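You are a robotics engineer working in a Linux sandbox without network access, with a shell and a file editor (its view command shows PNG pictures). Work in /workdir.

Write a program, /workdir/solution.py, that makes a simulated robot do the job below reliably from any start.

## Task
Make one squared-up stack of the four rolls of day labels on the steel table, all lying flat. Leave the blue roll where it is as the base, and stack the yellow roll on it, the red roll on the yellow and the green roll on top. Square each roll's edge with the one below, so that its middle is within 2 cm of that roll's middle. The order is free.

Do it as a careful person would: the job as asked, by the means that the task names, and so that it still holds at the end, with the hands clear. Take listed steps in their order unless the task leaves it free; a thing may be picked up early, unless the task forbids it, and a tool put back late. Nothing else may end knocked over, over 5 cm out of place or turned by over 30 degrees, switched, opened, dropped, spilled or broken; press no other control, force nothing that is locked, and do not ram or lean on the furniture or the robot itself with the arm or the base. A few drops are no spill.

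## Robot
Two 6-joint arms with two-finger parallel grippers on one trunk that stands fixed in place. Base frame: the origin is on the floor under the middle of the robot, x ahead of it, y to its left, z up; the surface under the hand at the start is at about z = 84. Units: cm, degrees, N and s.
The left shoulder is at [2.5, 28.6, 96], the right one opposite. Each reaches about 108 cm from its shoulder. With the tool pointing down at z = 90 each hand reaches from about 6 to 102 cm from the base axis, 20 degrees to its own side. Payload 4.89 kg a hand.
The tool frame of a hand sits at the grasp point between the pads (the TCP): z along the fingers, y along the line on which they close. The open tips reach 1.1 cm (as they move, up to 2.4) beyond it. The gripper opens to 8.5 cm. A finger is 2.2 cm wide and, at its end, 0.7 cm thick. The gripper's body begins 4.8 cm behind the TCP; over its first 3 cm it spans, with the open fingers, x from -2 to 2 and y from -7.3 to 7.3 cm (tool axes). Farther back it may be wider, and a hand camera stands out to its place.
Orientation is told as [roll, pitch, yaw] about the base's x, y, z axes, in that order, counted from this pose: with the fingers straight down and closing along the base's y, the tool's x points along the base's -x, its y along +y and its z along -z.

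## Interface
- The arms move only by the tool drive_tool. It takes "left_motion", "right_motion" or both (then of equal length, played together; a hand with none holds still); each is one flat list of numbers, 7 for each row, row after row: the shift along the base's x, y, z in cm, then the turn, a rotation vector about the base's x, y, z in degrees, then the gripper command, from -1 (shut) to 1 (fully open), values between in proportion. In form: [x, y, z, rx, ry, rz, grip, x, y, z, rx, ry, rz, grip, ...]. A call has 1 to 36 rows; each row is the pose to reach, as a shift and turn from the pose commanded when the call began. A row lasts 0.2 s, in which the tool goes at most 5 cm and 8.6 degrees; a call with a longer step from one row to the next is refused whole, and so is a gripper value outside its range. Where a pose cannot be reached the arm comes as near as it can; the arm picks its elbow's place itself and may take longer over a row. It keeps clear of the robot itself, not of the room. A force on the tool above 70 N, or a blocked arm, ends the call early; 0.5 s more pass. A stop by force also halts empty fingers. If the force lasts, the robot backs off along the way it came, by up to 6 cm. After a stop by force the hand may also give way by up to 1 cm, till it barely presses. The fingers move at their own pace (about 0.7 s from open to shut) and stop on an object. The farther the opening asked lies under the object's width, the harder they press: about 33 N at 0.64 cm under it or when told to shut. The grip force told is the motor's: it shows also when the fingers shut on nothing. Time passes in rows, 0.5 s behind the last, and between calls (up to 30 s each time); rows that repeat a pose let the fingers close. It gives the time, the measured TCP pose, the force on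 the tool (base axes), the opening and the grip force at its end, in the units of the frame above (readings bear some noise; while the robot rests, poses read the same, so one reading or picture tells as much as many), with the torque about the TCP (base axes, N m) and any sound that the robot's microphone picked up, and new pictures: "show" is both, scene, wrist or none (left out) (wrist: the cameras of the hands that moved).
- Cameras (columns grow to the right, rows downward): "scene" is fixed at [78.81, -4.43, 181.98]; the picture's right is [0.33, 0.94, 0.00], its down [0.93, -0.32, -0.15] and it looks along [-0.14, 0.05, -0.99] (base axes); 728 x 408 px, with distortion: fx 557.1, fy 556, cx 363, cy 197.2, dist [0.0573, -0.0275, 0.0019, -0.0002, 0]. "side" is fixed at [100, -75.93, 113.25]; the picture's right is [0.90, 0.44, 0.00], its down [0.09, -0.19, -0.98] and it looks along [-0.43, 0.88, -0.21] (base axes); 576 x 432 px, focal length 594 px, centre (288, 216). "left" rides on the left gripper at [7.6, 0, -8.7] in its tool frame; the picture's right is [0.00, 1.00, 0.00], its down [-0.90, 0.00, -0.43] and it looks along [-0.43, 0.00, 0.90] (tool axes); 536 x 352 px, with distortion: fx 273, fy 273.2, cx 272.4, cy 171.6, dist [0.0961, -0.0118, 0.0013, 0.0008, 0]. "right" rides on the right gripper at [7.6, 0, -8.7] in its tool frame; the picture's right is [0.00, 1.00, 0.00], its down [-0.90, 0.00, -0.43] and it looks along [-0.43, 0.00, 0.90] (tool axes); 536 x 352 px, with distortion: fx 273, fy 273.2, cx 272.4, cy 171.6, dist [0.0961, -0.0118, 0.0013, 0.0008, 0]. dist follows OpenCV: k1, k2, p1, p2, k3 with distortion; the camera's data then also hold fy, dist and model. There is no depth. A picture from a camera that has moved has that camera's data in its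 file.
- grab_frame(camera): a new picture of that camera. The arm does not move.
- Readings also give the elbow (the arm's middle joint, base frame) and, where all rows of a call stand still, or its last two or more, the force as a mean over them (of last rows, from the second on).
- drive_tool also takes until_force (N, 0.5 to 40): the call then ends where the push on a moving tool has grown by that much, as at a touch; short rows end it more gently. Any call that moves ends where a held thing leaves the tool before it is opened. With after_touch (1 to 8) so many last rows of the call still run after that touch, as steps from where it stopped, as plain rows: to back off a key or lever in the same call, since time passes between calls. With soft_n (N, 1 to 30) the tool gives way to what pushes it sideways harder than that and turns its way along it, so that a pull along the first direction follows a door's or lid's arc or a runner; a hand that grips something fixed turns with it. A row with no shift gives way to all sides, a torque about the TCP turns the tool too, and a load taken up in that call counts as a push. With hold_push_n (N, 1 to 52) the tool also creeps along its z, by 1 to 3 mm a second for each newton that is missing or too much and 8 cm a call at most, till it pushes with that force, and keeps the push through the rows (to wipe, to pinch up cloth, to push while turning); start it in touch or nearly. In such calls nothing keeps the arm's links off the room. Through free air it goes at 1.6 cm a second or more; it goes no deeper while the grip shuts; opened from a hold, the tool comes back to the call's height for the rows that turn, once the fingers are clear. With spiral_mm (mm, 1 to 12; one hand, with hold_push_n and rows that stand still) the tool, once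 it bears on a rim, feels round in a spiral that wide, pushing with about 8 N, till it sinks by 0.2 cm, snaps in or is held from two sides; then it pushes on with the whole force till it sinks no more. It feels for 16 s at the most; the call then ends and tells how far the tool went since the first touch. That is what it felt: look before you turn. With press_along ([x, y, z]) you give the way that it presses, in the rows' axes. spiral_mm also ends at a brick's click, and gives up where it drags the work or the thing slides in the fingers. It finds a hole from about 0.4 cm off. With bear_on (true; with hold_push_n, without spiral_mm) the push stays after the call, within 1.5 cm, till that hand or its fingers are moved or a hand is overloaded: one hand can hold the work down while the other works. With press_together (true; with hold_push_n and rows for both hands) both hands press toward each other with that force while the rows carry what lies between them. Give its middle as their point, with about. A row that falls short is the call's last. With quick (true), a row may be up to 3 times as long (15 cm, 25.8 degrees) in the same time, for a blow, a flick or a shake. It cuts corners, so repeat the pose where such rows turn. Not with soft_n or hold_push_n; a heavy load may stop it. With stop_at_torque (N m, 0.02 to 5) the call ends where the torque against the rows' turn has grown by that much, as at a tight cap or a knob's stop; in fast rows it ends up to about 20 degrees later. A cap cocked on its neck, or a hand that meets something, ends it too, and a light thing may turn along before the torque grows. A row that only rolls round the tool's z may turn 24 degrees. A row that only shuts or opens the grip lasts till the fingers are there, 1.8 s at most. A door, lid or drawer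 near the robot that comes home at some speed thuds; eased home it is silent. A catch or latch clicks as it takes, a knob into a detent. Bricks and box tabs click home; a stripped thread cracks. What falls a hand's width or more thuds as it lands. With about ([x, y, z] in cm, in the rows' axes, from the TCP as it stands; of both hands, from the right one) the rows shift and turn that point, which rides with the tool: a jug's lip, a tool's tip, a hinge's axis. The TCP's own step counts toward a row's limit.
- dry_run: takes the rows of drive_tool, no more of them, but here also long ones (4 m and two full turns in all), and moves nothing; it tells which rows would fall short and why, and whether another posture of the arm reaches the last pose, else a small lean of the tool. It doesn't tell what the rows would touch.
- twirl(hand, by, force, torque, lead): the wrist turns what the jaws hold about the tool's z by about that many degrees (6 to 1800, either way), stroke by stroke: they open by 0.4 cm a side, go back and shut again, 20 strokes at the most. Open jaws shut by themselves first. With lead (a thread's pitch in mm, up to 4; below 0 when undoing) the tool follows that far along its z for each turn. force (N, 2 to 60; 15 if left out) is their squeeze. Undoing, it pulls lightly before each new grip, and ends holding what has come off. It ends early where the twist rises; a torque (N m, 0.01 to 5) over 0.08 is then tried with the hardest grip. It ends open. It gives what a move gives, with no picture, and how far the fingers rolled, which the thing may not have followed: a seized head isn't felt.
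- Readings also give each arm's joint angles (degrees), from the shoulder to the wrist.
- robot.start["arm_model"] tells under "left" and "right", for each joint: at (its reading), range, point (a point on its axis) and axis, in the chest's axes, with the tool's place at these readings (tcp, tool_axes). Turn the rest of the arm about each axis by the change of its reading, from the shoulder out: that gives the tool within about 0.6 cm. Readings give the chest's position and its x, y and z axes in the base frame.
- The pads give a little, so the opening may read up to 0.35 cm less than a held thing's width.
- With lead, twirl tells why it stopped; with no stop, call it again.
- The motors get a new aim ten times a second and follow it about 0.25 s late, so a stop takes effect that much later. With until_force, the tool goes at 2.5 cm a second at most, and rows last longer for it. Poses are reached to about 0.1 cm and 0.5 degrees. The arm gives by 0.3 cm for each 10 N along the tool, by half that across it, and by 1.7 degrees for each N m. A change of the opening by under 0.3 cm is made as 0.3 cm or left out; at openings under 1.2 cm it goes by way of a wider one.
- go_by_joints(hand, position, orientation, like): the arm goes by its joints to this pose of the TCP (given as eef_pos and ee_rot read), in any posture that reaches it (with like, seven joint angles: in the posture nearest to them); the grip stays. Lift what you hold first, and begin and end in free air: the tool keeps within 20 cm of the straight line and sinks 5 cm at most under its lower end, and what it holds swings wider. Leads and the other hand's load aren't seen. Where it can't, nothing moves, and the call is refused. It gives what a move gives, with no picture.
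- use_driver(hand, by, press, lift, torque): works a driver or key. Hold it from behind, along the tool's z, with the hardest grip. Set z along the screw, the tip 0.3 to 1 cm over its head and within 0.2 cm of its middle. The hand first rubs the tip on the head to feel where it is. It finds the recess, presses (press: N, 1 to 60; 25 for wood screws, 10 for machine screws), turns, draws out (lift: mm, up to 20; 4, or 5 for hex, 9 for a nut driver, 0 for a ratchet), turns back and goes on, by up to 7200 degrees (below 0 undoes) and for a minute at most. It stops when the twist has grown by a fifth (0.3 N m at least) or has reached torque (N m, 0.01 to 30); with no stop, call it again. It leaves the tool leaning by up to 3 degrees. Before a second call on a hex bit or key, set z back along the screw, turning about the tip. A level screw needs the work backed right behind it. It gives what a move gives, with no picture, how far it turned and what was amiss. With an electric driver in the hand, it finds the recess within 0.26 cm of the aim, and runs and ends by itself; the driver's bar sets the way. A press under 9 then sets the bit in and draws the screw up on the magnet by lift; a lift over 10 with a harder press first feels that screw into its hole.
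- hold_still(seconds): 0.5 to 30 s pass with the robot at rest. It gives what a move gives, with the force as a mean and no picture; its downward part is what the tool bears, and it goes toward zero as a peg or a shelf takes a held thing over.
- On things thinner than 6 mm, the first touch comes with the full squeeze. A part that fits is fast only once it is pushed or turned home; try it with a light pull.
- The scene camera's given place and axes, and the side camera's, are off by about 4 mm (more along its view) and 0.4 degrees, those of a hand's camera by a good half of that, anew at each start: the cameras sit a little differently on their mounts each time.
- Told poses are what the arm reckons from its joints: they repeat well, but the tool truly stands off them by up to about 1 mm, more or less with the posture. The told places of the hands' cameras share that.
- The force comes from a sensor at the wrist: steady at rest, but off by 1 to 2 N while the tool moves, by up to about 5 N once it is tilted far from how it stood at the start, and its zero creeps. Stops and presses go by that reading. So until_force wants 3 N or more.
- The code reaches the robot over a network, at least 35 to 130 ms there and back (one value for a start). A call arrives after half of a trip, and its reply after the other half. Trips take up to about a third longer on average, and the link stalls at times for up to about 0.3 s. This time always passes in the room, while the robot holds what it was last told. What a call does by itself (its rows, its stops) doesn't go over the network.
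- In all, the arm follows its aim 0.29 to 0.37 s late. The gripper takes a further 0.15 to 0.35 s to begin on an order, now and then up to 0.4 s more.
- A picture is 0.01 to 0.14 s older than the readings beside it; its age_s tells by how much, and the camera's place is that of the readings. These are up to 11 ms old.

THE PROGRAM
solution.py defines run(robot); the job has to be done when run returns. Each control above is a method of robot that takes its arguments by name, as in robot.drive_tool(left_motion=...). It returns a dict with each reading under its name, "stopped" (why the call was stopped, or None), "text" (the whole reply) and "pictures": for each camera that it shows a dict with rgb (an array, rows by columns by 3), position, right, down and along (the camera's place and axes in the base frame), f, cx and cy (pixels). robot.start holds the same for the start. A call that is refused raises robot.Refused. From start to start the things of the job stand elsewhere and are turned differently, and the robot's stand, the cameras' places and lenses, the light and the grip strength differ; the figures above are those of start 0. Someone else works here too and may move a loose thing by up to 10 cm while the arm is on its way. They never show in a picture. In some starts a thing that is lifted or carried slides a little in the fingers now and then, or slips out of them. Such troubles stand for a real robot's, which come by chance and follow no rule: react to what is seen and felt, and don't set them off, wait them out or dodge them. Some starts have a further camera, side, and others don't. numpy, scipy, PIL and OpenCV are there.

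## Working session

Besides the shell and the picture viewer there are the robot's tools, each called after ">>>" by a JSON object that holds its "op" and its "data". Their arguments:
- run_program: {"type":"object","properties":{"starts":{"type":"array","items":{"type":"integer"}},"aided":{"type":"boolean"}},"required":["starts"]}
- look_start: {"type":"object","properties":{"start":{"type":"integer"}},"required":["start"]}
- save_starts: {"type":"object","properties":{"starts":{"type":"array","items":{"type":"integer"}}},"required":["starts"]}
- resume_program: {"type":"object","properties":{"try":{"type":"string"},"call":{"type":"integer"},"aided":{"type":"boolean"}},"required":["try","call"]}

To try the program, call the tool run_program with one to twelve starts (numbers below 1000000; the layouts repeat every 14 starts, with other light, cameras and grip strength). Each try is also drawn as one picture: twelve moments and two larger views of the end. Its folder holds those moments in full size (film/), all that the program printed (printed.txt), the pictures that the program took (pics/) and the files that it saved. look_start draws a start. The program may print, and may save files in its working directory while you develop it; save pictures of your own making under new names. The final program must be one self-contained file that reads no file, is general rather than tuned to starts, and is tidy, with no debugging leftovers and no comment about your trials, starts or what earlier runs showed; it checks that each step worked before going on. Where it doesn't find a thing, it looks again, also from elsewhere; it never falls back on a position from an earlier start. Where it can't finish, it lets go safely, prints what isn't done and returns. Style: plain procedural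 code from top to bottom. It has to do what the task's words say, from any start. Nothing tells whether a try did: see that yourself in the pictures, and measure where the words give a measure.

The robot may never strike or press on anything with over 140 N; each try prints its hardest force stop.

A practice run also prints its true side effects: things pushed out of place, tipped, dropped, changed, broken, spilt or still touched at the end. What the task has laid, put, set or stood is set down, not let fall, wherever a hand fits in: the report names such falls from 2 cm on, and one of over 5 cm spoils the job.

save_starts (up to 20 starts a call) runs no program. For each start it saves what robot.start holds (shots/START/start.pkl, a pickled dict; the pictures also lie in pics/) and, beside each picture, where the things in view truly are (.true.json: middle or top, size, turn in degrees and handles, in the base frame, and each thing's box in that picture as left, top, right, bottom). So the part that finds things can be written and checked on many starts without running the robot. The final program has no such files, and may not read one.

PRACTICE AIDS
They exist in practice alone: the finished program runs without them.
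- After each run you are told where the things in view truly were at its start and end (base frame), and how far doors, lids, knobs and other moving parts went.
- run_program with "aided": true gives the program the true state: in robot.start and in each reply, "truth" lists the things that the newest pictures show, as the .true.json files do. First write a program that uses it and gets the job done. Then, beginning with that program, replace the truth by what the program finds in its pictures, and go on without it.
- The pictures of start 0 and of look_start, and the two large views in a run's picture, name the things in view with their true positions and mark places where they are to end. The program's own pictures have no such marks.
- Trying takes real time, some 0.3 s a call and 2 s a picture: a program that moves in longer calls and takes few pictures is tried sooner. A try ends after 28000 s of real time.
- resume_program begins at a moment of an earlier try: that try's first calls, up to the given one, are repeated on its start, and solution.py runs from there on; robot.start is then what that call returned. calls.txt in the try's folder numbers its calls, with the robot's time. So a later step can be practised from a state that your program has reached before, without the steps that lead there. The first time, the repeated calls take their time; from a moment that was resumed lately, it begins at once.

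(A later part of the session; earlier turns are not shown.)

```bash
cd /workdir && sed -n 1,380p core.py
```

```text
"""Stack the four rolls of day labels on the steel table: blue, yellow, red, green from below.

Units are cm, degrees and N, in the robot's base frame.
A pose is [x, y, z, heading, tilt]: the jaws close level, the hand camera stands out
toward the heading, and a positive tilt swings the fingers that way, raising the camera.
A roll is a dict with "top", the middle of its upper face, "axis", that face's normal,
and "cored", whether the core shows in that face, as it does when the roll is right side up.
"""
from itertools import product

import cv2
import numpy as np
from scipy.ndimage import gaussian_filter1d, maximum_filter
from scipy.optimize import least_squares
from scipy.spatial.transform import Rotation

ORDER = ("blue", "yellow", "red", "green")
HUES = {"red": (346, 14), "yellow": (35, 62), "green": (110, 170), "blue": (195, 250)}
ROLL_R, CORE_R, ROLL_H = 3.6, 1.27, 2.7
SQUARE = 1.3        # how far a roll's middle may be seen from that of the roll below
HOVER = 4.0         # how high a roll is carried
GRID = 0.25         # spacing of the points at which pictures are sampled
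MAX_MOVES, MAX_DEAD_ENDS = 40, 6
UP = np.array([0.0, 0.0, 1.0])

# The table's own frame starts at the corner of its two rims: a runs toward the
# backsplash, b toward the dishwasher. Furniture is given as boxes in that frame.
TABLE_Z, RIM_Z, RIM_R, DEPTH, LENGTH = 84.0, 86.4, 1.7, 59.0, 112.0
FURNITURE = np.array([
    [[DEPTH, -300, 0], [300, 300, 300]],        # backsplash and wall
    [[-8, LENGTH, 0], [300, 300, 300]],         # dishwasher
    [[1, 106, 96], [48, LENGTH, 122]],          # its handle
    [[-300, LENGTH - 2, 0], [0, 300, 94]],      # sink table
    [[-300, LENGTH + 15, 0], [0, 300, 300]],    # tap and spray
    [[-300, -300, 0], [300, -25, 300]],         # wire rack
])

HANDS = ("left", "right")
SHOULDER = {"left": np.array([6.0, 42.0, 96.0]), "right": np.array([6.0, -42.0, 96.0])}
INSET = {"left": -13.4, "right": 13.4}
UPPER_ARM, FOREARM, WRIST, TOOL = 42.5, 39.2, 10.0, 24.2
CAMERA = np.array([7.6, 0.0, -8.7])
CAMERA_DIP = 25.6
OPEN, NARROW, SHUT = 1.0, -0.62, -1.0
FINGERTIP = 2.3
HEADINGS = np.arange(0.0, 360.0, 5.0)
TILTS = (0, -10, 10, -20, 20, 30, -30, 35, 40, 45, 50, 55, 60)

# Ways to handle a roll: the hand's tilt against its face, and that face's lean as it is let go.
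LAY_FLAT = [(tilt, 0) for tilt in TILTS]
TIP_OVER = [(75, 25), (90, 35), (90, 45)]
SET_ON_EDGE = [(40, 90), (50, 90), (60, 90), (-30, -90)]

# The open hand as balls in the tool frame: x, y, z, radius.
HAND_BALLS = np.array(
    [[x, side * y, z, r] for side in (-1, 1) for x in (-0.55, 0.55)
     for y, z, r in ((4.6, 0.6, 0.6), (4.7, -0.7, 0.7), (4.8, -2.0, 0.8), (5.4, -3.5, 1.3), (5.9, -5.6, 1.7))]
    + [[0, -5.6, -8.2, 2.2], [0, 5.6, -8.2, 2.2], [0, 0, -7.3, 2.9], [0, 0, -12, 4.8], [0, 0, -17.5, 5.2],
       [8.3, 0, -10.2, 2.8], [-4.2, 0, -10.8, 3.0]])


# ---------------------------------------------------------------- geometry

def unit(v):
    return v / np.linalg.norm(v, axis=-1, keepdims=True)


def level_way(degrees):
    turn = np.radians(degrees)
    return np.stack([np.cos(turn), np.sin(turn), np.zeros_like(turn)], axis=-1)


def slanted_way(heading, slant):
    """The direction that leans this many degrees from straight up toward a heading."""
    slant = np.radians(slant)[..., None]
    return np.cos(slant) * UP + np.sin(slant) * level_way(heading)


def spokes(axis, count=60):
    first = unit(np.cross(axis, [0.6, 0.8, 0.01]))
    turn = np.linspace(0, 2 * np.pi, count, endpoint=False)[:, None]
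    return np.cos(turn) * first + np.sin(turn) * np.cross(axis, first)


def level_grid(low, high, z, step):
    x, y = np.meshgrid(np.arange(low[0], high[0], step), np.arange(low[1], high[1], step), indexing="ij")
    return np.dstack([x, y, np.full_like(x, z)])


def plane_grid(middle, axis, half):
    first, second = spokes(axis, 4)[:2]
    steps = np.arange(-half, half, GRID)
    return middle + steps[:, None, None] * first + steps[:, None] * second


def to_table(table, points):
    return (points - table["corner"]) @ table["axes"]


def from_table(table, points):
    return table["corner"] + points @ table["axes"].T


def table_grid(table, z):
    return from_table(table, level_grid((-3, -3), (DEPTH + 4, LENGTH + 4), z, GRID))


def inside_rims(table, points):
    return to_table(table, points[..., :3])[..., :2].min(axis=-1)


def apart(a, b):
    return np.linalg.norm((a - b)[..., :2], axis=-1)


def is_flat(roll):
    return roll["axis"][2] > 0.99


def other_face(roll):
    return dict(roll, top=roll["top"] - ROLL_H * roll["axis"], axis=-roll["axis"], cored=not roll["cored"])


def layer_of(top):
    return int(round((top[2] - TABLE_Z) / ROLL_H)) - 1


def layer_top(layer):
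    return TABLE_Z + (layer + 1) * ROLL_H


# ---------------------------------------------------------------- seeing

def project(pic, points):
    d = points - pic["position"]
    depth = np.maximum(d @ pic["along"], 1e-3)
    x, y = d @ pic["right"] / depth, d @ pic["down"] / depth
    k1, k2, p1, p2, k3 = pic.get("dist", np.zeros(5))
    r = x * x + y * y
    gain = 1 + k1 * r + k2 * r ** 2 + k3 * r ** 3
    u = pic["cx"] + pic["f"] * (x * gain + 2 * p1 * x * y + p2 * (r + 2 * x * x))
    v = pic["cy"] + pic.get("fy", pic["f"]) * (y * gain + p1 * (r + 2 * y * y) + 2 * p2 * x * y)
    in_lens = r < 1.5 * (pic["cx"] ** 2 + pic["cy"] ** 2) / pic["f"] ** 2
    return np.where(in_lens, u, -9).astype(np.float32), np.where(in_lens, v, -9).astype(np.float32)


def sample(pic, points):
    """Colours that the picture shows at a 2-D array of points; NaN outside the picture."""
    u, v = project(pic, points)
    rgb = cv2.remap(pic["rgb"].astype(np.float32), u, v, cv2.INTER_LINEAR)
    rows, cols = pic["rgb"].shape[:2]
    rgb[(u < 1) | (v < 1) | (u > cols - 2) | (v > rows - 2)] = np.nan
    return rgb


def find_table(views):
    """Fit the table's outline, two bright rims around a smooth top, to (camera, picture) pairs."""
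    step, half = 0.5, 170.0
    grid = level_grid((-half, -half), (half, half), RIM_Z, step)
    edges = np.zeros(grid.shape, np.float32)
    for camera, pic in views:
        grey = cv2.GaussianBlur(sample(pic, grid).mean(axis=2), (0, 0), 0.6)
        if camera in HANDS:
            grey[project(pic, grid)[1] > 1.1 * pic["cy"]] = np.nan
        slope = np.dstack(np.gradient(np.log(grey + 30), step))
        slope /= np.sqrt(np.sum(slope ** 2, axis=2, keepdims=True) + 0.015)
        edges += np.nan_to_num(np.dstack([slope, np.sum(slope ** 2, axis=2) - 0.2])) * (0.5 if camera in HANDS else 1)

    def box(sums, a0, a1, b0, b1):
        i0, i1 = (slice(round((a - 60 + half) / step), round((a + 100 + half) / step)) for a in (a0, a1 + step))
        j0, j1 = (slice(round((b - 150 + half) / step), round((b + 50 + half) / step)) for b in (b0, b1 + step))
        return sums[i1, j1] - sums[i0, j1] - sums[i1, j0] + sums[i0, j0]

    def fit(yaw):
        c, s = float(np.cos(np.radians(yaw))), float(np.sin(np.radians(yaw)))
        turn = np.array([[c, s, half / step * (1 - c - s)], [-s, c, half / step * (1 + s - c)]])
        turned = cv2.warpAffine(edges, turn, edges.shape[:2], flags=cv2.INTER_LINEAR | cv2.WARP_INVERSE_MAP)
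        gx, gy, rough = cv2.split(turned)
        inward, along, rough = (cv2.integral(m, sdepth=cv2.CV_64F) for m in (c * gx + s * gy, c * gy - s * gx, rough))
        score = 0.15 * box(rough, 0, 55, 111, 114) - 0.12 * box(rough, 5, 56, 5, 106)
        for low, high, weight in ((-2, -1.5, 1), (1, 2, -0.8), (3, 4, 0.4)):
            score += weight * (box(inward, low, high, 3, 108) + box(along, 3, 58, low, high))
        i, j = np.unravel_index(score.argmax(), score.shape)
        axes = np.array([[c, -s, 0], [s, c, 0], [0, 0, 1]])
        return dict(score=score.max(), yaw=yaw, axes=axes, corner=axes @ [i * step - 60, j * step - 150, 0])

    coarse = max(map(fit, np.arange(-99, 100, 1.5)), key=lambda t: t["score"])
    return max(map(fit, coarse["yaw"] + np.arange(-1.5, 1.6, 0.25)), key=lambda t: t["score"])


def ring_candidates(pic, grid):
    """Points of a flat grid at which the picture looks like either face of a roll, as (score, point)."""
    white = cv2.GaussianBlur(sample(pic, grid).min(axis=2), (0, 0), 0.6)
    gx, gy = np.nan_to_num(np.gradient(np.log(white + 30), GRID))
    size = np.hypot(gx, gy) + 0.06
    gx, gy = gx / size, gy / size
    dx, dy = np.mgrid[-17:18, -17:18] * GRID
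    radius, turn = np.hypot(dx, dy), np.arctan2(dy, dx)

    def band(r, width, image, weight):
        kernel = np.exp(-0.5 * ((radius - r) / width) ** 2)
        return cv2.filter2D(image.astype(np.float32), -1, (kernel * weight / kernel.sum()).astype(np.float32))

    core = band(CORE_R, 0.15, gx, np.cos(turn)) + band(CORE_R, 0.15, gy, np.sin(turn))
    edge = band(ROLL_R, 0.2, gx * gx - gy * gy, np.cos(2 * turn)) + band(ROLL_R, 0.2, 2 * gx * gy, np.sin(2 * turn))
    rough = gx * gx + gy * gy
    ring = np.where(core > 0.3, core + edge - 0.5 * band(2.4, 0.25, rough, 1), 0)
    score = np.maximum(ring, 1.3 * edge - 1.5 * band(1.5, 0.8, rough, 1))
    peaks = (score == maximum_filter(score, 13)) & (score > 0.35)
    return sorted(zip(score[peaks], grid[peaks]), key=lambda peak: -peak[0])[:8]


def ring_edges(pic, top, axis, reach):
    """Rays to the outer edge and the core's edge near a supposed roll, and the radius that each belongs to."""
    out = spokes(axis)
    pixel = np.linalg.norm(top - pic["position"]) / pic["f"]
    step = 0.025
    steps = np.arange(-reach, reach + step / 2, step)
    rays, radii = [], []
    for radius, way in ((ROLL_R, 1), (CORE_R, -1)):
        profile = sample(pic, top + out[:, None] * (radius + way * steps)[:, None])
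        face = sample(pic, top + out[:, None] * (radius - way * (reach + 0.15)))
        change = np.linalg.norm(profile - face, axis=2) if way > 0 else (face - profile).sum(axis=2) / np.sqrt(3)
        slope = np.nan_to_num(gaussian_filter1d(change, max(0.05, 0.5 * pixel) / step, order=1, mode="nearest"))
        best = slope.argmax(axis=1)
        sharp = (slope.max(axis=1) * max(0.1, pixel) / step > 5) & (best > 1) & (best < len(steps) - 2)
        rays.append((top + out * (radius + way * steps[best])[:, None])[sharp] - pic["position"])
        radii.append(np.full(sharp.sum(), radius))
    return np.vstack(rays), np.concatenate(radii)


def fit_ring(pic, top, axis=UP, free_height=False, free_lean=False):
    """Fit a roll's upper face to the picture from a first guess; None if no roll is there."""
    eye = pic["position"]
    slack = max(0.07, 0.6 * np.linalg.norm(top - eye) / pic["f"])
    stiffness = np.array([0, 0, 0.02 if free_height else 50] + 2 * [0.3 if free_lean else 500])
    for reach in (0.9, 0.9, 0.6, 0.4, 0.4):
        rays, radii = ring_edges(pic, top, axis, reach)
        if len(radii) < 35:
            return None
        across = spokes(axis, 4)[:2]

        def misfit(change):
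            middle, normal = top + change[:3], unit(axis + change[3:] @ across)
            hits = eye + rays * ((middle - eye) @ normal / (rays @ normal))[:, None]
            return np.append(np.linalg.norm(hits - middle, axis=1) - radii, stiffness * change)

        fit = least_squares(misfit, np.zeros(5), loss="cauchy", f_scale=slack * reach / 0.6, max_nfev=25, x_scale="jac")
        top, axis = top + fit.x[:3], unit(axis + fit.x[3:] @ across)
    on_edge = np.abs(fit.fun[:-5]) < 1.5 * slack
    outer, inner = on_edge[radii == ROLL_R].sum() / 60, on_edge[radii == CORE_R].sum() / 60
    shades = sample(pic, top + spokes(axis)[:, None] * np.array([0.5, 0.9, 2.0, 2.4, 2.8])[:, None])
    if outer < 0.35 or np.isnan(shades[:, :2]).all() or np.isnan(shades[:, 2:]).all():
        return None
    white = np.nanmedian(shades[:, 2:], axis=(0, 1))
    even = np.mean(np.linalg.norm(shades[:, 2:] - white, axis=2) < 0.22 * np.linalg.norm(white))
    dark = np.nanmedian(shades[:, :2]) / white.mean()
    cored = dark < 0.9
    quality = outer + even + (inner if cored else 0.9 * outer)
    if not (outer > 0.35 and inner > 0.55 and quality > 1.9 if cored else outer > 0.55 and even > 0.7):
        return None
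    return dict(top=top, axis=axis, white=white, cored=cored, quality=quality - 0.15 * free_lean)


def ring_near(pic, middle, axes, reach=8.0):
    """The best fit of a roll's face within reach of a point, trying these axes; None if there is none."""
    guesses = [(score, top, axis) for axis in axes if axis @ unit(pic["position"] - middle) > 0.15
               for score, top in ring_candidates(pic, plane_grid(middle, axis, reach + ROLL_R + 1))]
    guesses = sorted(guesses, key=lambda guess: -guess[0])[:5] + [(0, middle, axes[0])]
    fits = [fit_ring(pic, top, axis, free_height=True, free_lean=True) for _, top, axis in guesses]
    fits = [ring for ring in fits if ring and np.linalg.norm(ring["top"] - middle) < reach]
    return max(fits, key=lambda ring: ring["quality"], default=None)


def labels_at(pic, points, white):
    """For each colour in turn, which of these points show it."""
    balanced = np.nan_to_num(sample(pic, points) / white).astype(np.float32)
    hue, rich, light = cv2.split(cv2.cvtColor(balanced, cv2.COLOR_RGB2HSV))
    vivid = (rich > 0.3) & (rich * light > 0.06)
    return np.array([vivid & ((hue - low) % 360 < (high - low) % 360) for low, high in map(HUES.get, ORDER)])


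def near_wall(pic, roll, depths):
    """Offsets from a roll's top to points of its wall, at these depths, on the side that faces the camera."""
    out = spokes(roll["axis"], 72)
    facing = np.sum(unit(pic["position"] - roll["top"] - ROLL_R * out) * out, axis=1) > 0.15
    return (ROLL_R * out[facing, None] - np.array(depths)[:, None] * roll["axis"]).reshape(-1, 3)


def label_colour(pic, ring):
    wall = near_wall(pic, ring, np.linspace(0.5, ROLL_H - 0.4, 7))
    if len(wall) < 50:
        return None
    shares = labels_at(pic, ring["top"] + wall[None], ring["white"]).mean(axis=(1, 2))
    return ORDER[shares.argmax()] if shares.max() > 0.15 + 1.5 * np.sort(shares)[-2] else None


def roll_below(pic, upper, colours):
    """Which of these colours lies under a flat roll, and where, by its labels; None if they do not show well."""
    sight = pic["position"] - upper["top"]
    if layer_of(upper["top"]) < 1 or not is_flat(upper) or apart(sight, 0) - ROLL_R < 0.6 * (sight[2] + ROLL_H):
        return None
    band, above = near_wall(pic, upper, np.linspace(0.4, ROLL_H - 0.4, 5)), near_wall(pic, upper, [-0.3, -0.7])
    shifts = level_grid((-4, -4), (4.1, 4.1), -ROLL_H, GRID).reshape(-1, 1, 3)
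    hits, misses = (labels_at(pic, upper["top"] + shifts + wall, upper["white"]).mean(axis=2) for wall in (band, above))
    score = (hits - 0.5 * misses - 0.1 * apart(shifts[:, 0], 0)) * np.isin(ORDER, colours)[:, None]
    which, where = np.unravel_index(score.argmax(), score.shape)
    if score.max() < 0.45:
        return None
    return dict(upper, top=upper["top"] + shifts[where, 0], colour=ORDER[which], cored=True)


def label_patches(pic, table):
    """For each colour that shows over the table, the points that make up its largest patch."""
    grid = table_grid(table, TABLE_Z + ROLL_R)
    steel = sample(pic, grid).reshape(-1, 3)
    steel = steel[np.isfinite(steel[:, 0])]
    patches = {}
    if len(steel):
        for colour, shown in zip(ORDER, labels_at(pic, grid, 1.3 * np.median(steel, axis=0))):
            shown &= inside_rims(table, grid) > 1
            share = cv2.GaussianBlur(shown.astype(np.float32), (0, 0), 1.5 / GRID)
            if share.max() > 0.2:
                patches[colour] = grid[shown & (apart(grid, grid.reshape(-1, 3)[share.argmax()]) < 5.5)]
    return patches


def roll_on_edge(patch):
    """The roll whose labels make this patch when it stands on edge and is seen from above; None for other shapes."""
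    middle = patch.mean(axis=0)
    spreads, ways = np.linalg.eigh(np.cov(patch[:, :2].T))
    axis = np.append(ways[:, 0], 0) * np.sign(ways[:, 0] @ middle[:2])
    if len(patch) * GRID ** 2 < 6 or spreads[1] < 2 * spreads[0]:
        return None
    return dict(top=middle + ROLL_H / 2 * axis, axis=axis, cored=True, distance=np.inf)


def off_sight(pic, ring, point):
    """How far a point lies from the camera's line of sight to a ring."""
    return np.linalg.norm(np.cross(point - pic["position"], unit(ring["top"] - pic["position"])))


def best_rings(pic, fits):
    """Of the fits that could be a roll at rest, the best for each roll, with its colour if that shows."""
    rings = []
    for ring in filter(None, fits):
        lowest = ring["top"][2] - ROLL_H * ring["axis"][2] - ROLL_R * apart(ring["axis"], 0)
        distance = np.linalg.norm(ring["top"] - pic["position"])
        rests = TABLE_Z - 1.2 < lowest < layer_top(len(ORDER) - 2) + 1.2 and ring["axis"][2] > -0.3
        in_view = distance < 52 and (pic["position"] - ring["top"]) @ ring["axis"] > 0.25 * distance
        if rests and in_view and ring["quality"] > (1.9 if is_flat(ring) and ring["cored"] else 2.3):
            rings.append(dict(ring, colour=label_colour(pic, ring), distance=distance))
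    kept = []
    for ring in sorted(rings, key=lambda r: -r["quality"] - 0.2 * bool(r["colour"])):
        if all(off_sight(pic, ring, other["top"]) > 2.5 for other in kept):
            kept.append(ring)
    return kept


def rings_in(pic, table, known):
    """The rolls whose faces show in a hand's picture: near the known ones, and level ones anywhere on the table."""
    fits = []
    for roll in known:
        if is_flat(roll):
            fits.append(fit_ring(pic, roll["top"], free_height=True))
        else:
            fits += [ring_near(pic, face["top"], [face["axis"]]) for face in (roll, other_face(roll))]
    highest = max([layer_of(roll["top"]) for roll in known], default=0)
    for layer in range(min(highest + 2, len(ORDER))):
        for score, guess in ring_candidates(pic, table_grid(table, layer_top(layer))):
            level = fit_ring(pic, guess, free_height=True)
            fits.append(level)
            if score > 0.5 and (level is None or level["quality"] < 2.8):
                fits.append(fit_ring(pic, guess, free_height=True, free_lean=True))
    return best_rings(pic, fits)


def leaning_ring(pic, patch):
    """A roll that leans or stands on edge at a patch of colour, as a list of one or none."""
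    axes = [slanted_way(heading, lean) for lean, heading in product((30, 50, 70, 90), range(0, 360, 20))]
```

```bash
cd /workdir && sed -n 380,740p core.py
```

```text
    axes = [slanted_way(heading, lean) for lean, heading in product((30, 50, 70, 90), range(0, 360, 20))]
    return [ring for ring in best_rings(pic, [ring_near(pic, patch.mean(axis=0), axes)]) if ring["colour"]]


# ---------------------------------------------------------------- the arms and the room

def tool_axes(poses):
    way, tilt = level_way(poses[..., 3]), np.radians(poses[..., 4:])
    x, z = way * np.cos(tilt) + UP * np.sin(tilt), way * np.sin(tilt) - UP * np.cos(tilt)
    return np.stack([x, np.cross(z, x), z], axis=-1)


def make_poses(points, heading, tilt):
    columns = np.broadcast_arrays(points[..., 0], points[..., 1], points[..., 2], heading, tilt)
    return np.stack(columns, axis=-1).astype(float)


def shifted(poses, shift):
    return make_poses(poses[..., :3] + shift, poses[..., 3], poses[..., 4])


def carried(poses, points):
    """Where these points of the tool frame are at each pose."""
    return poses[:, None, :3] + points @ tool_axes(poses).transpose(0, 2, 1)


def bearing(hand, points):
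    """The direction of the arm's plane when its wrist is over these points."""
    d = points[..., :3] - SHOULDER[hand]
    aside = np.arcsin(INSET[hand] / np.maximum(np.hypot(d[..., 0], d[..., 1]), 14))
    return np.degrees(np.arctan2(d[..., 1], d[..., 0]) - aside)


def in_front(hand, planes, radius, z):
    """Points at height z, this far out from the shoulder, for these directions of the arm's plane."""
    foot = SHOULDER[hand] + (z - SHOULDER[hand][2]) * UP
    return foot + radius * level_way(planes) + INSET[hand] * level_way(planes + 90)


def unwound(hand, poses):
    """The same poses, with headings counted so that no turn between them crosses the wrist's stop."""
    plane = bearing(hand, poses)
    return make_poses(poses, plane + (poses[..., 3] - plane) % 360, poses[..., 4])


def arm_shape(hand, poses):
    """For each pose: the arm as balls (middles, radii), and how many cm it has to spare at its limits."""
    axes = tool_axes(poses)
    hand_end = poses[:, :3] - TOOL * axes[..., 2]
    sideways = level_way(bearing(hand, hand_end) + 90)
    link = unit(np.cross(axes[..., 2], sideways))
    wrist = hand_end - WRIST * link
    forearm_end = wrist - INSET[hand] * sideways
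    span = np.linalg.norm(forearm_end - SHOULDER[hand], axis=1)
    way = unit(forearm_end - SHOULDER[hand])
    foot = (span ** 2 + UPPER_ARM ** 2 - FOREARM ** 2) / (2 * span)
    rise = np.sqrt(np.maximum(UPPER_ARM ** 2 - foot ** 2, 0))
    elbow = SHOULDER[hand] + foot[:, None] * way + rise[:, None] * np.cross(way, sideways)
    twist = np.degrees(np.arccos(np.clip(-np.sum(axes[..., 0] * link, axis=1), -1, 1)))
    swing = np.degrees(np.arcsin(np.abs(np.sum(axes[..., 2] * sideways, axis=1))))
    ahead = np.sum((forearm_end - SHOULDER[hand]) * np.cross(sideways, UP), axis=1)
    spare = np.min([UPPER_ARM + FOREARM - span, span - 20, ahead - 8, (173 - twist) / 2, (62 - swing) / 2], axis=0)
    joints = [hand_end, wrist, forearm_end] + [elbow + k * (forearm_end - elbow) for k in (0, 0.25, 0.5, 0.75)]
    joints += [SHOULDER[hand] + k * (elbow - SHOULDER[hand]) + INSET[hand] * sideways for k in (0, 0.25, 0.5, 0.75, 1)]
    middles = np.concatenate([carried(poses, HAND_BALLS[:, :3]), np.stack(joints, axis=1)], axis=1)
    return middles, np.append(HAND_BALLS[:, 3], np.full(len(joints), 8.0)), spare


def room_gap(job, middles, radii, skip=()):
    """The least gap between each set of balls and the rims, the furniture and the rolls."""
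    points = to_table(job["table"], middles)
    a, b, z = np.moveaxis(points, -1, 0)
    gaps = [np.sqrt(a ** 2 + (b - b.clip(0, LENGTH)) ** 2 + (z - RIM_Z) ** 2) - RIM_R,
            np.sqrt(b ** 2 + (a - a.clip(0, DEPTH)) ** 2 + (z - RIM_Z) ** 2) - RIM_R,
            np.where(radii > 2, z - TABLE_Z, np.inf)]
    gaps += [np.linalg.norm(points - points.clip(low, high), axis=-1) for low, high in FURNITURE]
    for colour, roll in job["rolls"].items():
        if colour not in skip:
            offset = middles - roll["top"]
            over = offset @ roll["axis"]
            beside = np.linalg.norm(np.cross(offset, roll["axis"]), axis=-1) - ROLL_R
            gaps.append(np.hypot(beside.clip(0), np.maximum(over, -ROLL_H - over).clip(0)))
    return np.min(np.min(gaps, axis=0) - radii, axis=-1)


def margins(job, hand, poses, other_pose, skip=(), grip=None):
    """For each pose: the gap to the room and the other arm, and the reach to spare."""
    middles, radii, spare = arm_shape(hand, poses)
    gap = room_gap(job, middles, radii, skip)
    if grip:
        load = grip["top"] - ROLL_H / 2 * grip["axis"] + 2.3 * spokes(grip["axis"], 10)
        gap = np.minimum(gap, room_gap(job, carried(poses, load), np.full(10, 1.5), skip))
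    others, other_radii, _ = arm_shape(other_hand(hand), other_pose[None])
    big = radii > 2
    between = np.linalg.norm(middles[:, big, None] - others[0, big], axis=-1) - radii[big, None] - other_radii[big]
    return np.minimum(gap, between.min(axis=(1, 2)) - 1), spare


def pose_costs(job, hand, stages, skip=()):
    """How awkward each alternative is, given its pose at every stage; infinite where it cannot be done."""
    gap, spare = np.min([margins(job, hand, poses, job["rest"][other_hand(hand)], skip) for poses in stages], axis=0)
    twist = np.abs(stages[0][:, 3] - bearing(hand, stages[0]) - 180)
    cost = 2 * (2.5 - gap).clip(0) ** 2 + 0.3 * (4 - spare).clip(0) ** 2 + twist / 180
    return np.where((gap > 0.1) & (spare > 0.9), cost, np.inf)


def other_hand(hand):
    return HANDS[1 - HANDS.index(hand)]


def read_axes(job, hand):
    turn = Rotation.from_euler("xyz", job["now"][hand + "_ee_rot"], degrees=True)
    return turn.as_matrix() @ np.diag([-1.0, 1.0, -1.0])


def pose_of(job, hand):
    axes = read_axes(job, hand)
    heading = np.degrees(np.arctan2(axes[0, 1], -axes[1, 1]))
    tilt = np.degrees(np.arctan2(axes[2, 0], -axes[2, 2]))
    return unwound(hand, np.array([*job["now"][hand + "_eef_pos"], heading, tilt]))


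def step_count(start, end, cm, degrees):
    change = end - start
    return int(np.ceil(max(np.linalg.norm(change[:3]) / cm, np.linalg.norm(change[3:]) / degrees, 1)))


def routes_between(hand, start, goal):
    """Lists of waypoints to the goal: straight, over the top, then by a place in front of the shoulder."""
    heights = max(start[2], goal[2]) + np.array([0, 4, 10])
    routes = [[goal]]
    for z in heights:
        up, down = shifted(start, (z - start[2]) * UP), shifted(goal, (z - goal[2]) * UP)
        routes += [[up, goal], [down, goal], [up, down, goal]]
    for z, radius, share in product(heights, (65, 52, 78, 40), (0.5, 0, 1)):
        plane = (1 - share) * bearing(hand, start) + share * bearing(hand, goal)
        hub = in_front(hand, plane, radius, z)
        turn = [make_poses(hub, end[3] - bearing(hand, end) + plane, end[4]) for end in (start, goal)]
        routes += [turn + [goal], [shifted(start, 4 * UP)] + turn + [goal]]
    return routes


def find_route(job, hand, goal):
    """The first route that keeps clear of everything, with a load over the table if it can; None if there is none."""
    start, other = pose_of(job, hand), pose_of(job, other_hand(hand))
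    end_gap, end_spare = margins(job, hand, np.array([start, goal]), other, grip=job["grip"])
    if end_gap[1] < -0.3:
        return None
    routes = routes_between(hand, start, goal)
    if job["grip"]:
        inside = min(5, inside_rims(job["table"], start))
        routes.sort(key=lambda route: any(inside_rims(job["table"], pose) < inside for pose in route[:-1]))
    for room, route in product((2.5, 1.2), routes):
        legs = zip([start] + route, route)
        path = np.vstack([np.linspace(a, b, step_count(a, b, 1.0, 3.0) + 1) for a, b in legs])
        gap, spare = margins(job, hand, path, other, grip=job["grip"])
        from_ends = np.linalg.norm(path[:, None] - [start, goal], axis=2)
        wanted = np.minimum(room, np.min(end_gap - 0.2 + 0.1 * from_ends, axis=1))
        if np.all(gap > wanted) and spare.min() > min(0.9, end_spare[0] - 0.2):
            return route
    return None


# ---------------------------------------------------------------- moving

def drive(job, hand, poses, **options):
    """One drive_tool call through these poses; False if it was stopped."""
    shifts = poses[:, :3] - job["now"][hand + "_eef_pos"]
    turns = Rotation.from_matrix(tool_axes(poses) @ read_axes(job, hand).T).as_rotvec(degrees=True)
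    rows = np.column_stack([shifts, turns, np.full(len(poses), job["jaws"][hand])])
    try:
        job["now"] = job["robot"].drive_tool(**{hand + "_motion": rows.round(3).ravel().tolist()}, **options)
    except job["robot"].Refused as refusal:
        print(f"A move of the {hand} hand was refused: {refusal}")
        return False
    return not job["now"]["stopped"]


def glide(job, hand, goal, **options):
    """Go straight to a pose, easing in and out; False if the hand did not get there."""
    start = pose_of(job, hand)
    pieces = np.linspace(start, goal, step_count(start, goal, 80, 150) + 1)
    for a, b in zip(pieces, pieces[1:]):
        eased = (1 - np.cos(np.linspace(0, np.pi, step_count(a, b, 2.5, 4.6) + 3)[1:, None])) / 2
        if not drive(job, hand, a + eased * (b - a), **options):
            return False
    miss = pose_of(job, hand) - goal
    return np.linalg.norm(miss[:3]) < 0.6 and np.linalg.norm(miss[3:]) < 3


def travel(job, hand, goal):
    route = find_route(job, hand, goal)
    return route is not None and all(glide(job, hand, pose) for pose in route)


def set_jaws(job, hand, command):
    job["jaws"][hand] = command
    drive(job, hand, np.tile(pose_of(job, hand), (3, 1)))


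def rest_pose(job, hand):
    """A pose near the arm's own shoulder, off the table and clear of the furniture."""
    planes = np.arange(-30, 61, 10) * np.sign(SHOULDER[hand][1])
    points = in_front(hand, planes, 32, TABLE_Z + 24)
    poses = make_poses(points, planes + 180, 0)
    middles, radii, _ = arm_shape(hand, poses)
    off_table = -to_table(job["table"], points)[:, 0]
    comfort = room_gap(job, middles, radii).clip(max=10) + 0.5 * off_table.clip(max=15) - 0.03 * np.abs(planes)
    return poses[comfort.argmax()]


def park(job, hand):
    return np.abs(pose_of(job, hand) - job["rest"][hand]).max() < 2 or travel(job, hand, job["rest"][hand])


# ---------------------------------------------------------------- keeping track of the rolls

def grab(job, camera):
    job["picture"] = job["robot"].grab_frame(camera=camera)["pictures"][camera]
    return job["picture"]


def column_of(job, top):
    return [colour for colour, roll in job["rolls"].items() if apart(roll["top"], top) < 2]


def lying_on(job, colour):
    """The rolls that lie or lean on this one, the highest first."""
    rolls = job["rolls"]
    middles = {c: roll["top"] - ROLL_H / 2 * roll["axis"] for c, roll in rolls.items()}
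    over = [c for c in rolls if middles[c][2] > middles[colour][2] + 0.7 and apart(middles[c], middles[colour]) < 6.8]
    return sorted(over, key=lambda c: -middles[c][2])


def stack_height(job):
    """How many rolls, from the blue one up, lie flat, square and right side up in their places."""
    below = None
    for layer, roll in enumerate(map(job["rolls"].get, ORDER)):
        if roll is None or layer_of(roll["top"]) != layer or not is_flat(roll):
            return layer
        if below and (apart(roll["top"], below["top"]) > SQUARE or not roll["cored"]):
            return layer
        below = roll
    return len(ORDER)


def known_as(job, ring, seen):
    """The colour of a ring whose labels do not show: the roll last seen there, or the only one last seen near."""
    rolls = job["rolls"]
    off = {colour: np.linalg.norm(roll["top"] - ring["top"]) for colour, roll in rolls.items()}
    if off and min(off.values()) < 2:
        return min(off, key=off.get)
    moved = [c for c in off if off[c] < 11 and c not in seen and layer_of(rolls[c]["top"]) == layer_of(ring["top"])]
    all_known = len(rolls) + bool(job["grip"]) == len(ORDER)
    clear = ring["cored"] and ring["quality"] > 2.5 and ring["distance"] < 30
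    return moved[0] if len(moved) == 1 and all_known and clear else None


def note_rings(job, rings):
    """Enter the rings of the newest picture, and the rolls under them; return the colours accounted for."""
    rolls, seen = job["rolls"], set()
    free = [colour for colour in ORDER if not (job["grip"] and colour == job["grip"]["colour"])]
    for ring in sorted(rings, key=lambda ring: not (ring["colour"] or column_of(job, ring["top"]))):
        colour = ring["colour"] or known_as(job, ring, seen)
        if colour not in free or colour in seen:
            continue
        if is_flat(ring) and abs(ring["top"][2] - layer_top(layer_of(ring["top"]))) < 0.6:
            ring["top"][2], ring["axis"] = layer_top(layer_of(ring["top"])), UP
        if not ring["cored"] and ring["axis"][2] < 0.25:
            ring = other_face(ring)
        unmoved = colour in rolls and np.linalg.norm(rolls[colour]["top"] - ring["top"]) < 2
        if not unmoved or ring["distance"] < max(36, rolls[colour]["distance"]):
            rolls[colour] = ring
        seen.add(colour)
        while lower := roll_below(job["picture"], ring, [c for c in free if c not in seen]):
            ring = rolls[lower["colour"]] = lower
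            seen.add(lower["colour"])
        seen.update(c for c in column_of(job, ring["top"]) if layer_of(rolls[c]["top"]) < layer_of(ring["top"]))
    return seen


def look(job, hand):
    """Note the rolls that this hand's camera shows now, and return their colours."""
    rings = rings_in(grab(job, hand), job["table"], job["rolls"].values())
    if job["grip"]:
        rings = [ring for ring in rings if off_sight(job["picture"], ring, pose_of(job, hand)[:3]) > 3]
    return note_rings(job, rings)


def inspect(job, spot):
    """Look at a spot on the slant, so that the labels show, from a side not lately used; return the colours seen."""
    headings, slants = (g.ravel() for g in np.meshgrid(np.arange(0, 360, 10), (40, 50, 58)))
    eyes = spot + 32 * slanted_way(headings, slants)
    poses = make_poses(eyes, headings, CAMERA_DIP - slants)
    poses = shifted(poses, -tool_axes(poses) @ CAMERA)
    behind_rim = inside_rims(job["table"], spot + (eyes - spot) * 5 / (eyes - spot)[:, 2:]) < 5
    used = sum(apart(eyes, eye) < 24 for place, eye in job["views"] if apart(place, spot) < 5)
    poor_view = np.abs(slants - 54) / 8 + 2 * behind_rim + 5 * used + 3 * (poses[:, 2] < layer_top(len(ORDER)))
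    choices = []
    for hand in HANDS:
        options = unwound(hand, poses)
        way = np.linalg.norm((options - pose_of(job, hand)) * [1, 1, 1, 0.2, 0.2], axis=1)
        costs = pose_costs(job, hand, [options]) + way / 60 + poor_view
        choices += [(cost, hand, pose) for cost, pose in zip(costs, options) if np.isfinite(cost)]
    for _, hand, pose in sorted(choices, key=lambda choice: choice[0])[:12:3]:
        if park(job, other_hand(hand)) and travel(job, hand, pose):
            seen = look(job, hand)
            job["views"].append((spot, job["picture"]["position"]))
            for colour, patch in label_patches(job["picture"], job["table"]).items():
                if colour not in seen:
                    seen |= note_rings(job, leaning_ring(job["picture"], patch))
            return seen
    return set()


def survey(job):
    """Find all rolls afresh: where the scene camera hints at one, where they were last, then all over the table."""
    for hand in HANDS:
        park(job, hand)
    pic = grab(job, "scene")
    rings = [fit_ring(pic, guess) for _, guess in ring_candidates(pic, table_grid(job["table"], layer_top(0)))]
    spots = [ring["top"] for ring in sorted(filter(None, rings), key=lambda ring: -ring["quality"])]
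    patches = label_patches(pic, job["table"])
    spots += [patch.mean(axis=0) for patch in patches.values()] + [roll["top"] for roll in job["rolls"].values()]
    sweep = [from_table(job["table"], np.array([a, b, layer_top(0)])) for b in (14, 42, 70, 96) for a in (14, 44)]
    seen, job["views"] = set(), []
    for search in (2 * spots, sweep + spots + sweep):
        for spot in search:
            if len(seen) < len(ORDER) and not any(apart(job["rolls"][colour]["top"], spot) < 3 for colour in seen):
                seen |= inspect(job, spot)
        for colour, patch in patches.items():
            if colour not in seen and roll_on_edge(patch):
                job["rolls"][colour] = roll_on_edge(patch)
                seen.add(colour)
    job["rolls"] = {colour: roll for colour, roll in job["rolls"].items() if colour in seen}


def stack_is_sound(job):
    """Look at the finished stack from two sides."""
    job["views"] = []
    for _ in range(2):
        if ORDER[-1] not in inspect(job, job["rolls"][ORDER[-1]]["top"]) or stack_height(job) < len(ORDER):
            return False
    return True


# ---------------------------------------------------------------- choosing grasps

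def planned_grip(tilt, lean):
    """A roll in the tool frame when it is taken at this tilt with the fingertips just above its underside."""
    sin, cos = np.sin(np.radians(tilt)), np.cos(np.radians(tilt))
    axis = np.array([sin, 0, -cos])
    return dict(axis=axis, top=axis * (ROLL_H - 0.45 - 1.65 * cos - 1.1 * abs(sin)), lean=lean)


def holding_poses(hand, grip, top, axis, headings):
    """Poses at which a roll held with this grip lies at top, with this axis."""
    tilt = np.arctan2(grip["axis"][0], -grip["axis"][2])
    lean = np.arctan2(np.sum(level_way(headings) * axis, axis=-1), axis[..., 2])
    poses = make_poses(top, headings, np.degrees(tilt - lean))
    return unwound(hand, shifted(poses, -tool_axes(poses) @ grip["top"]))
```

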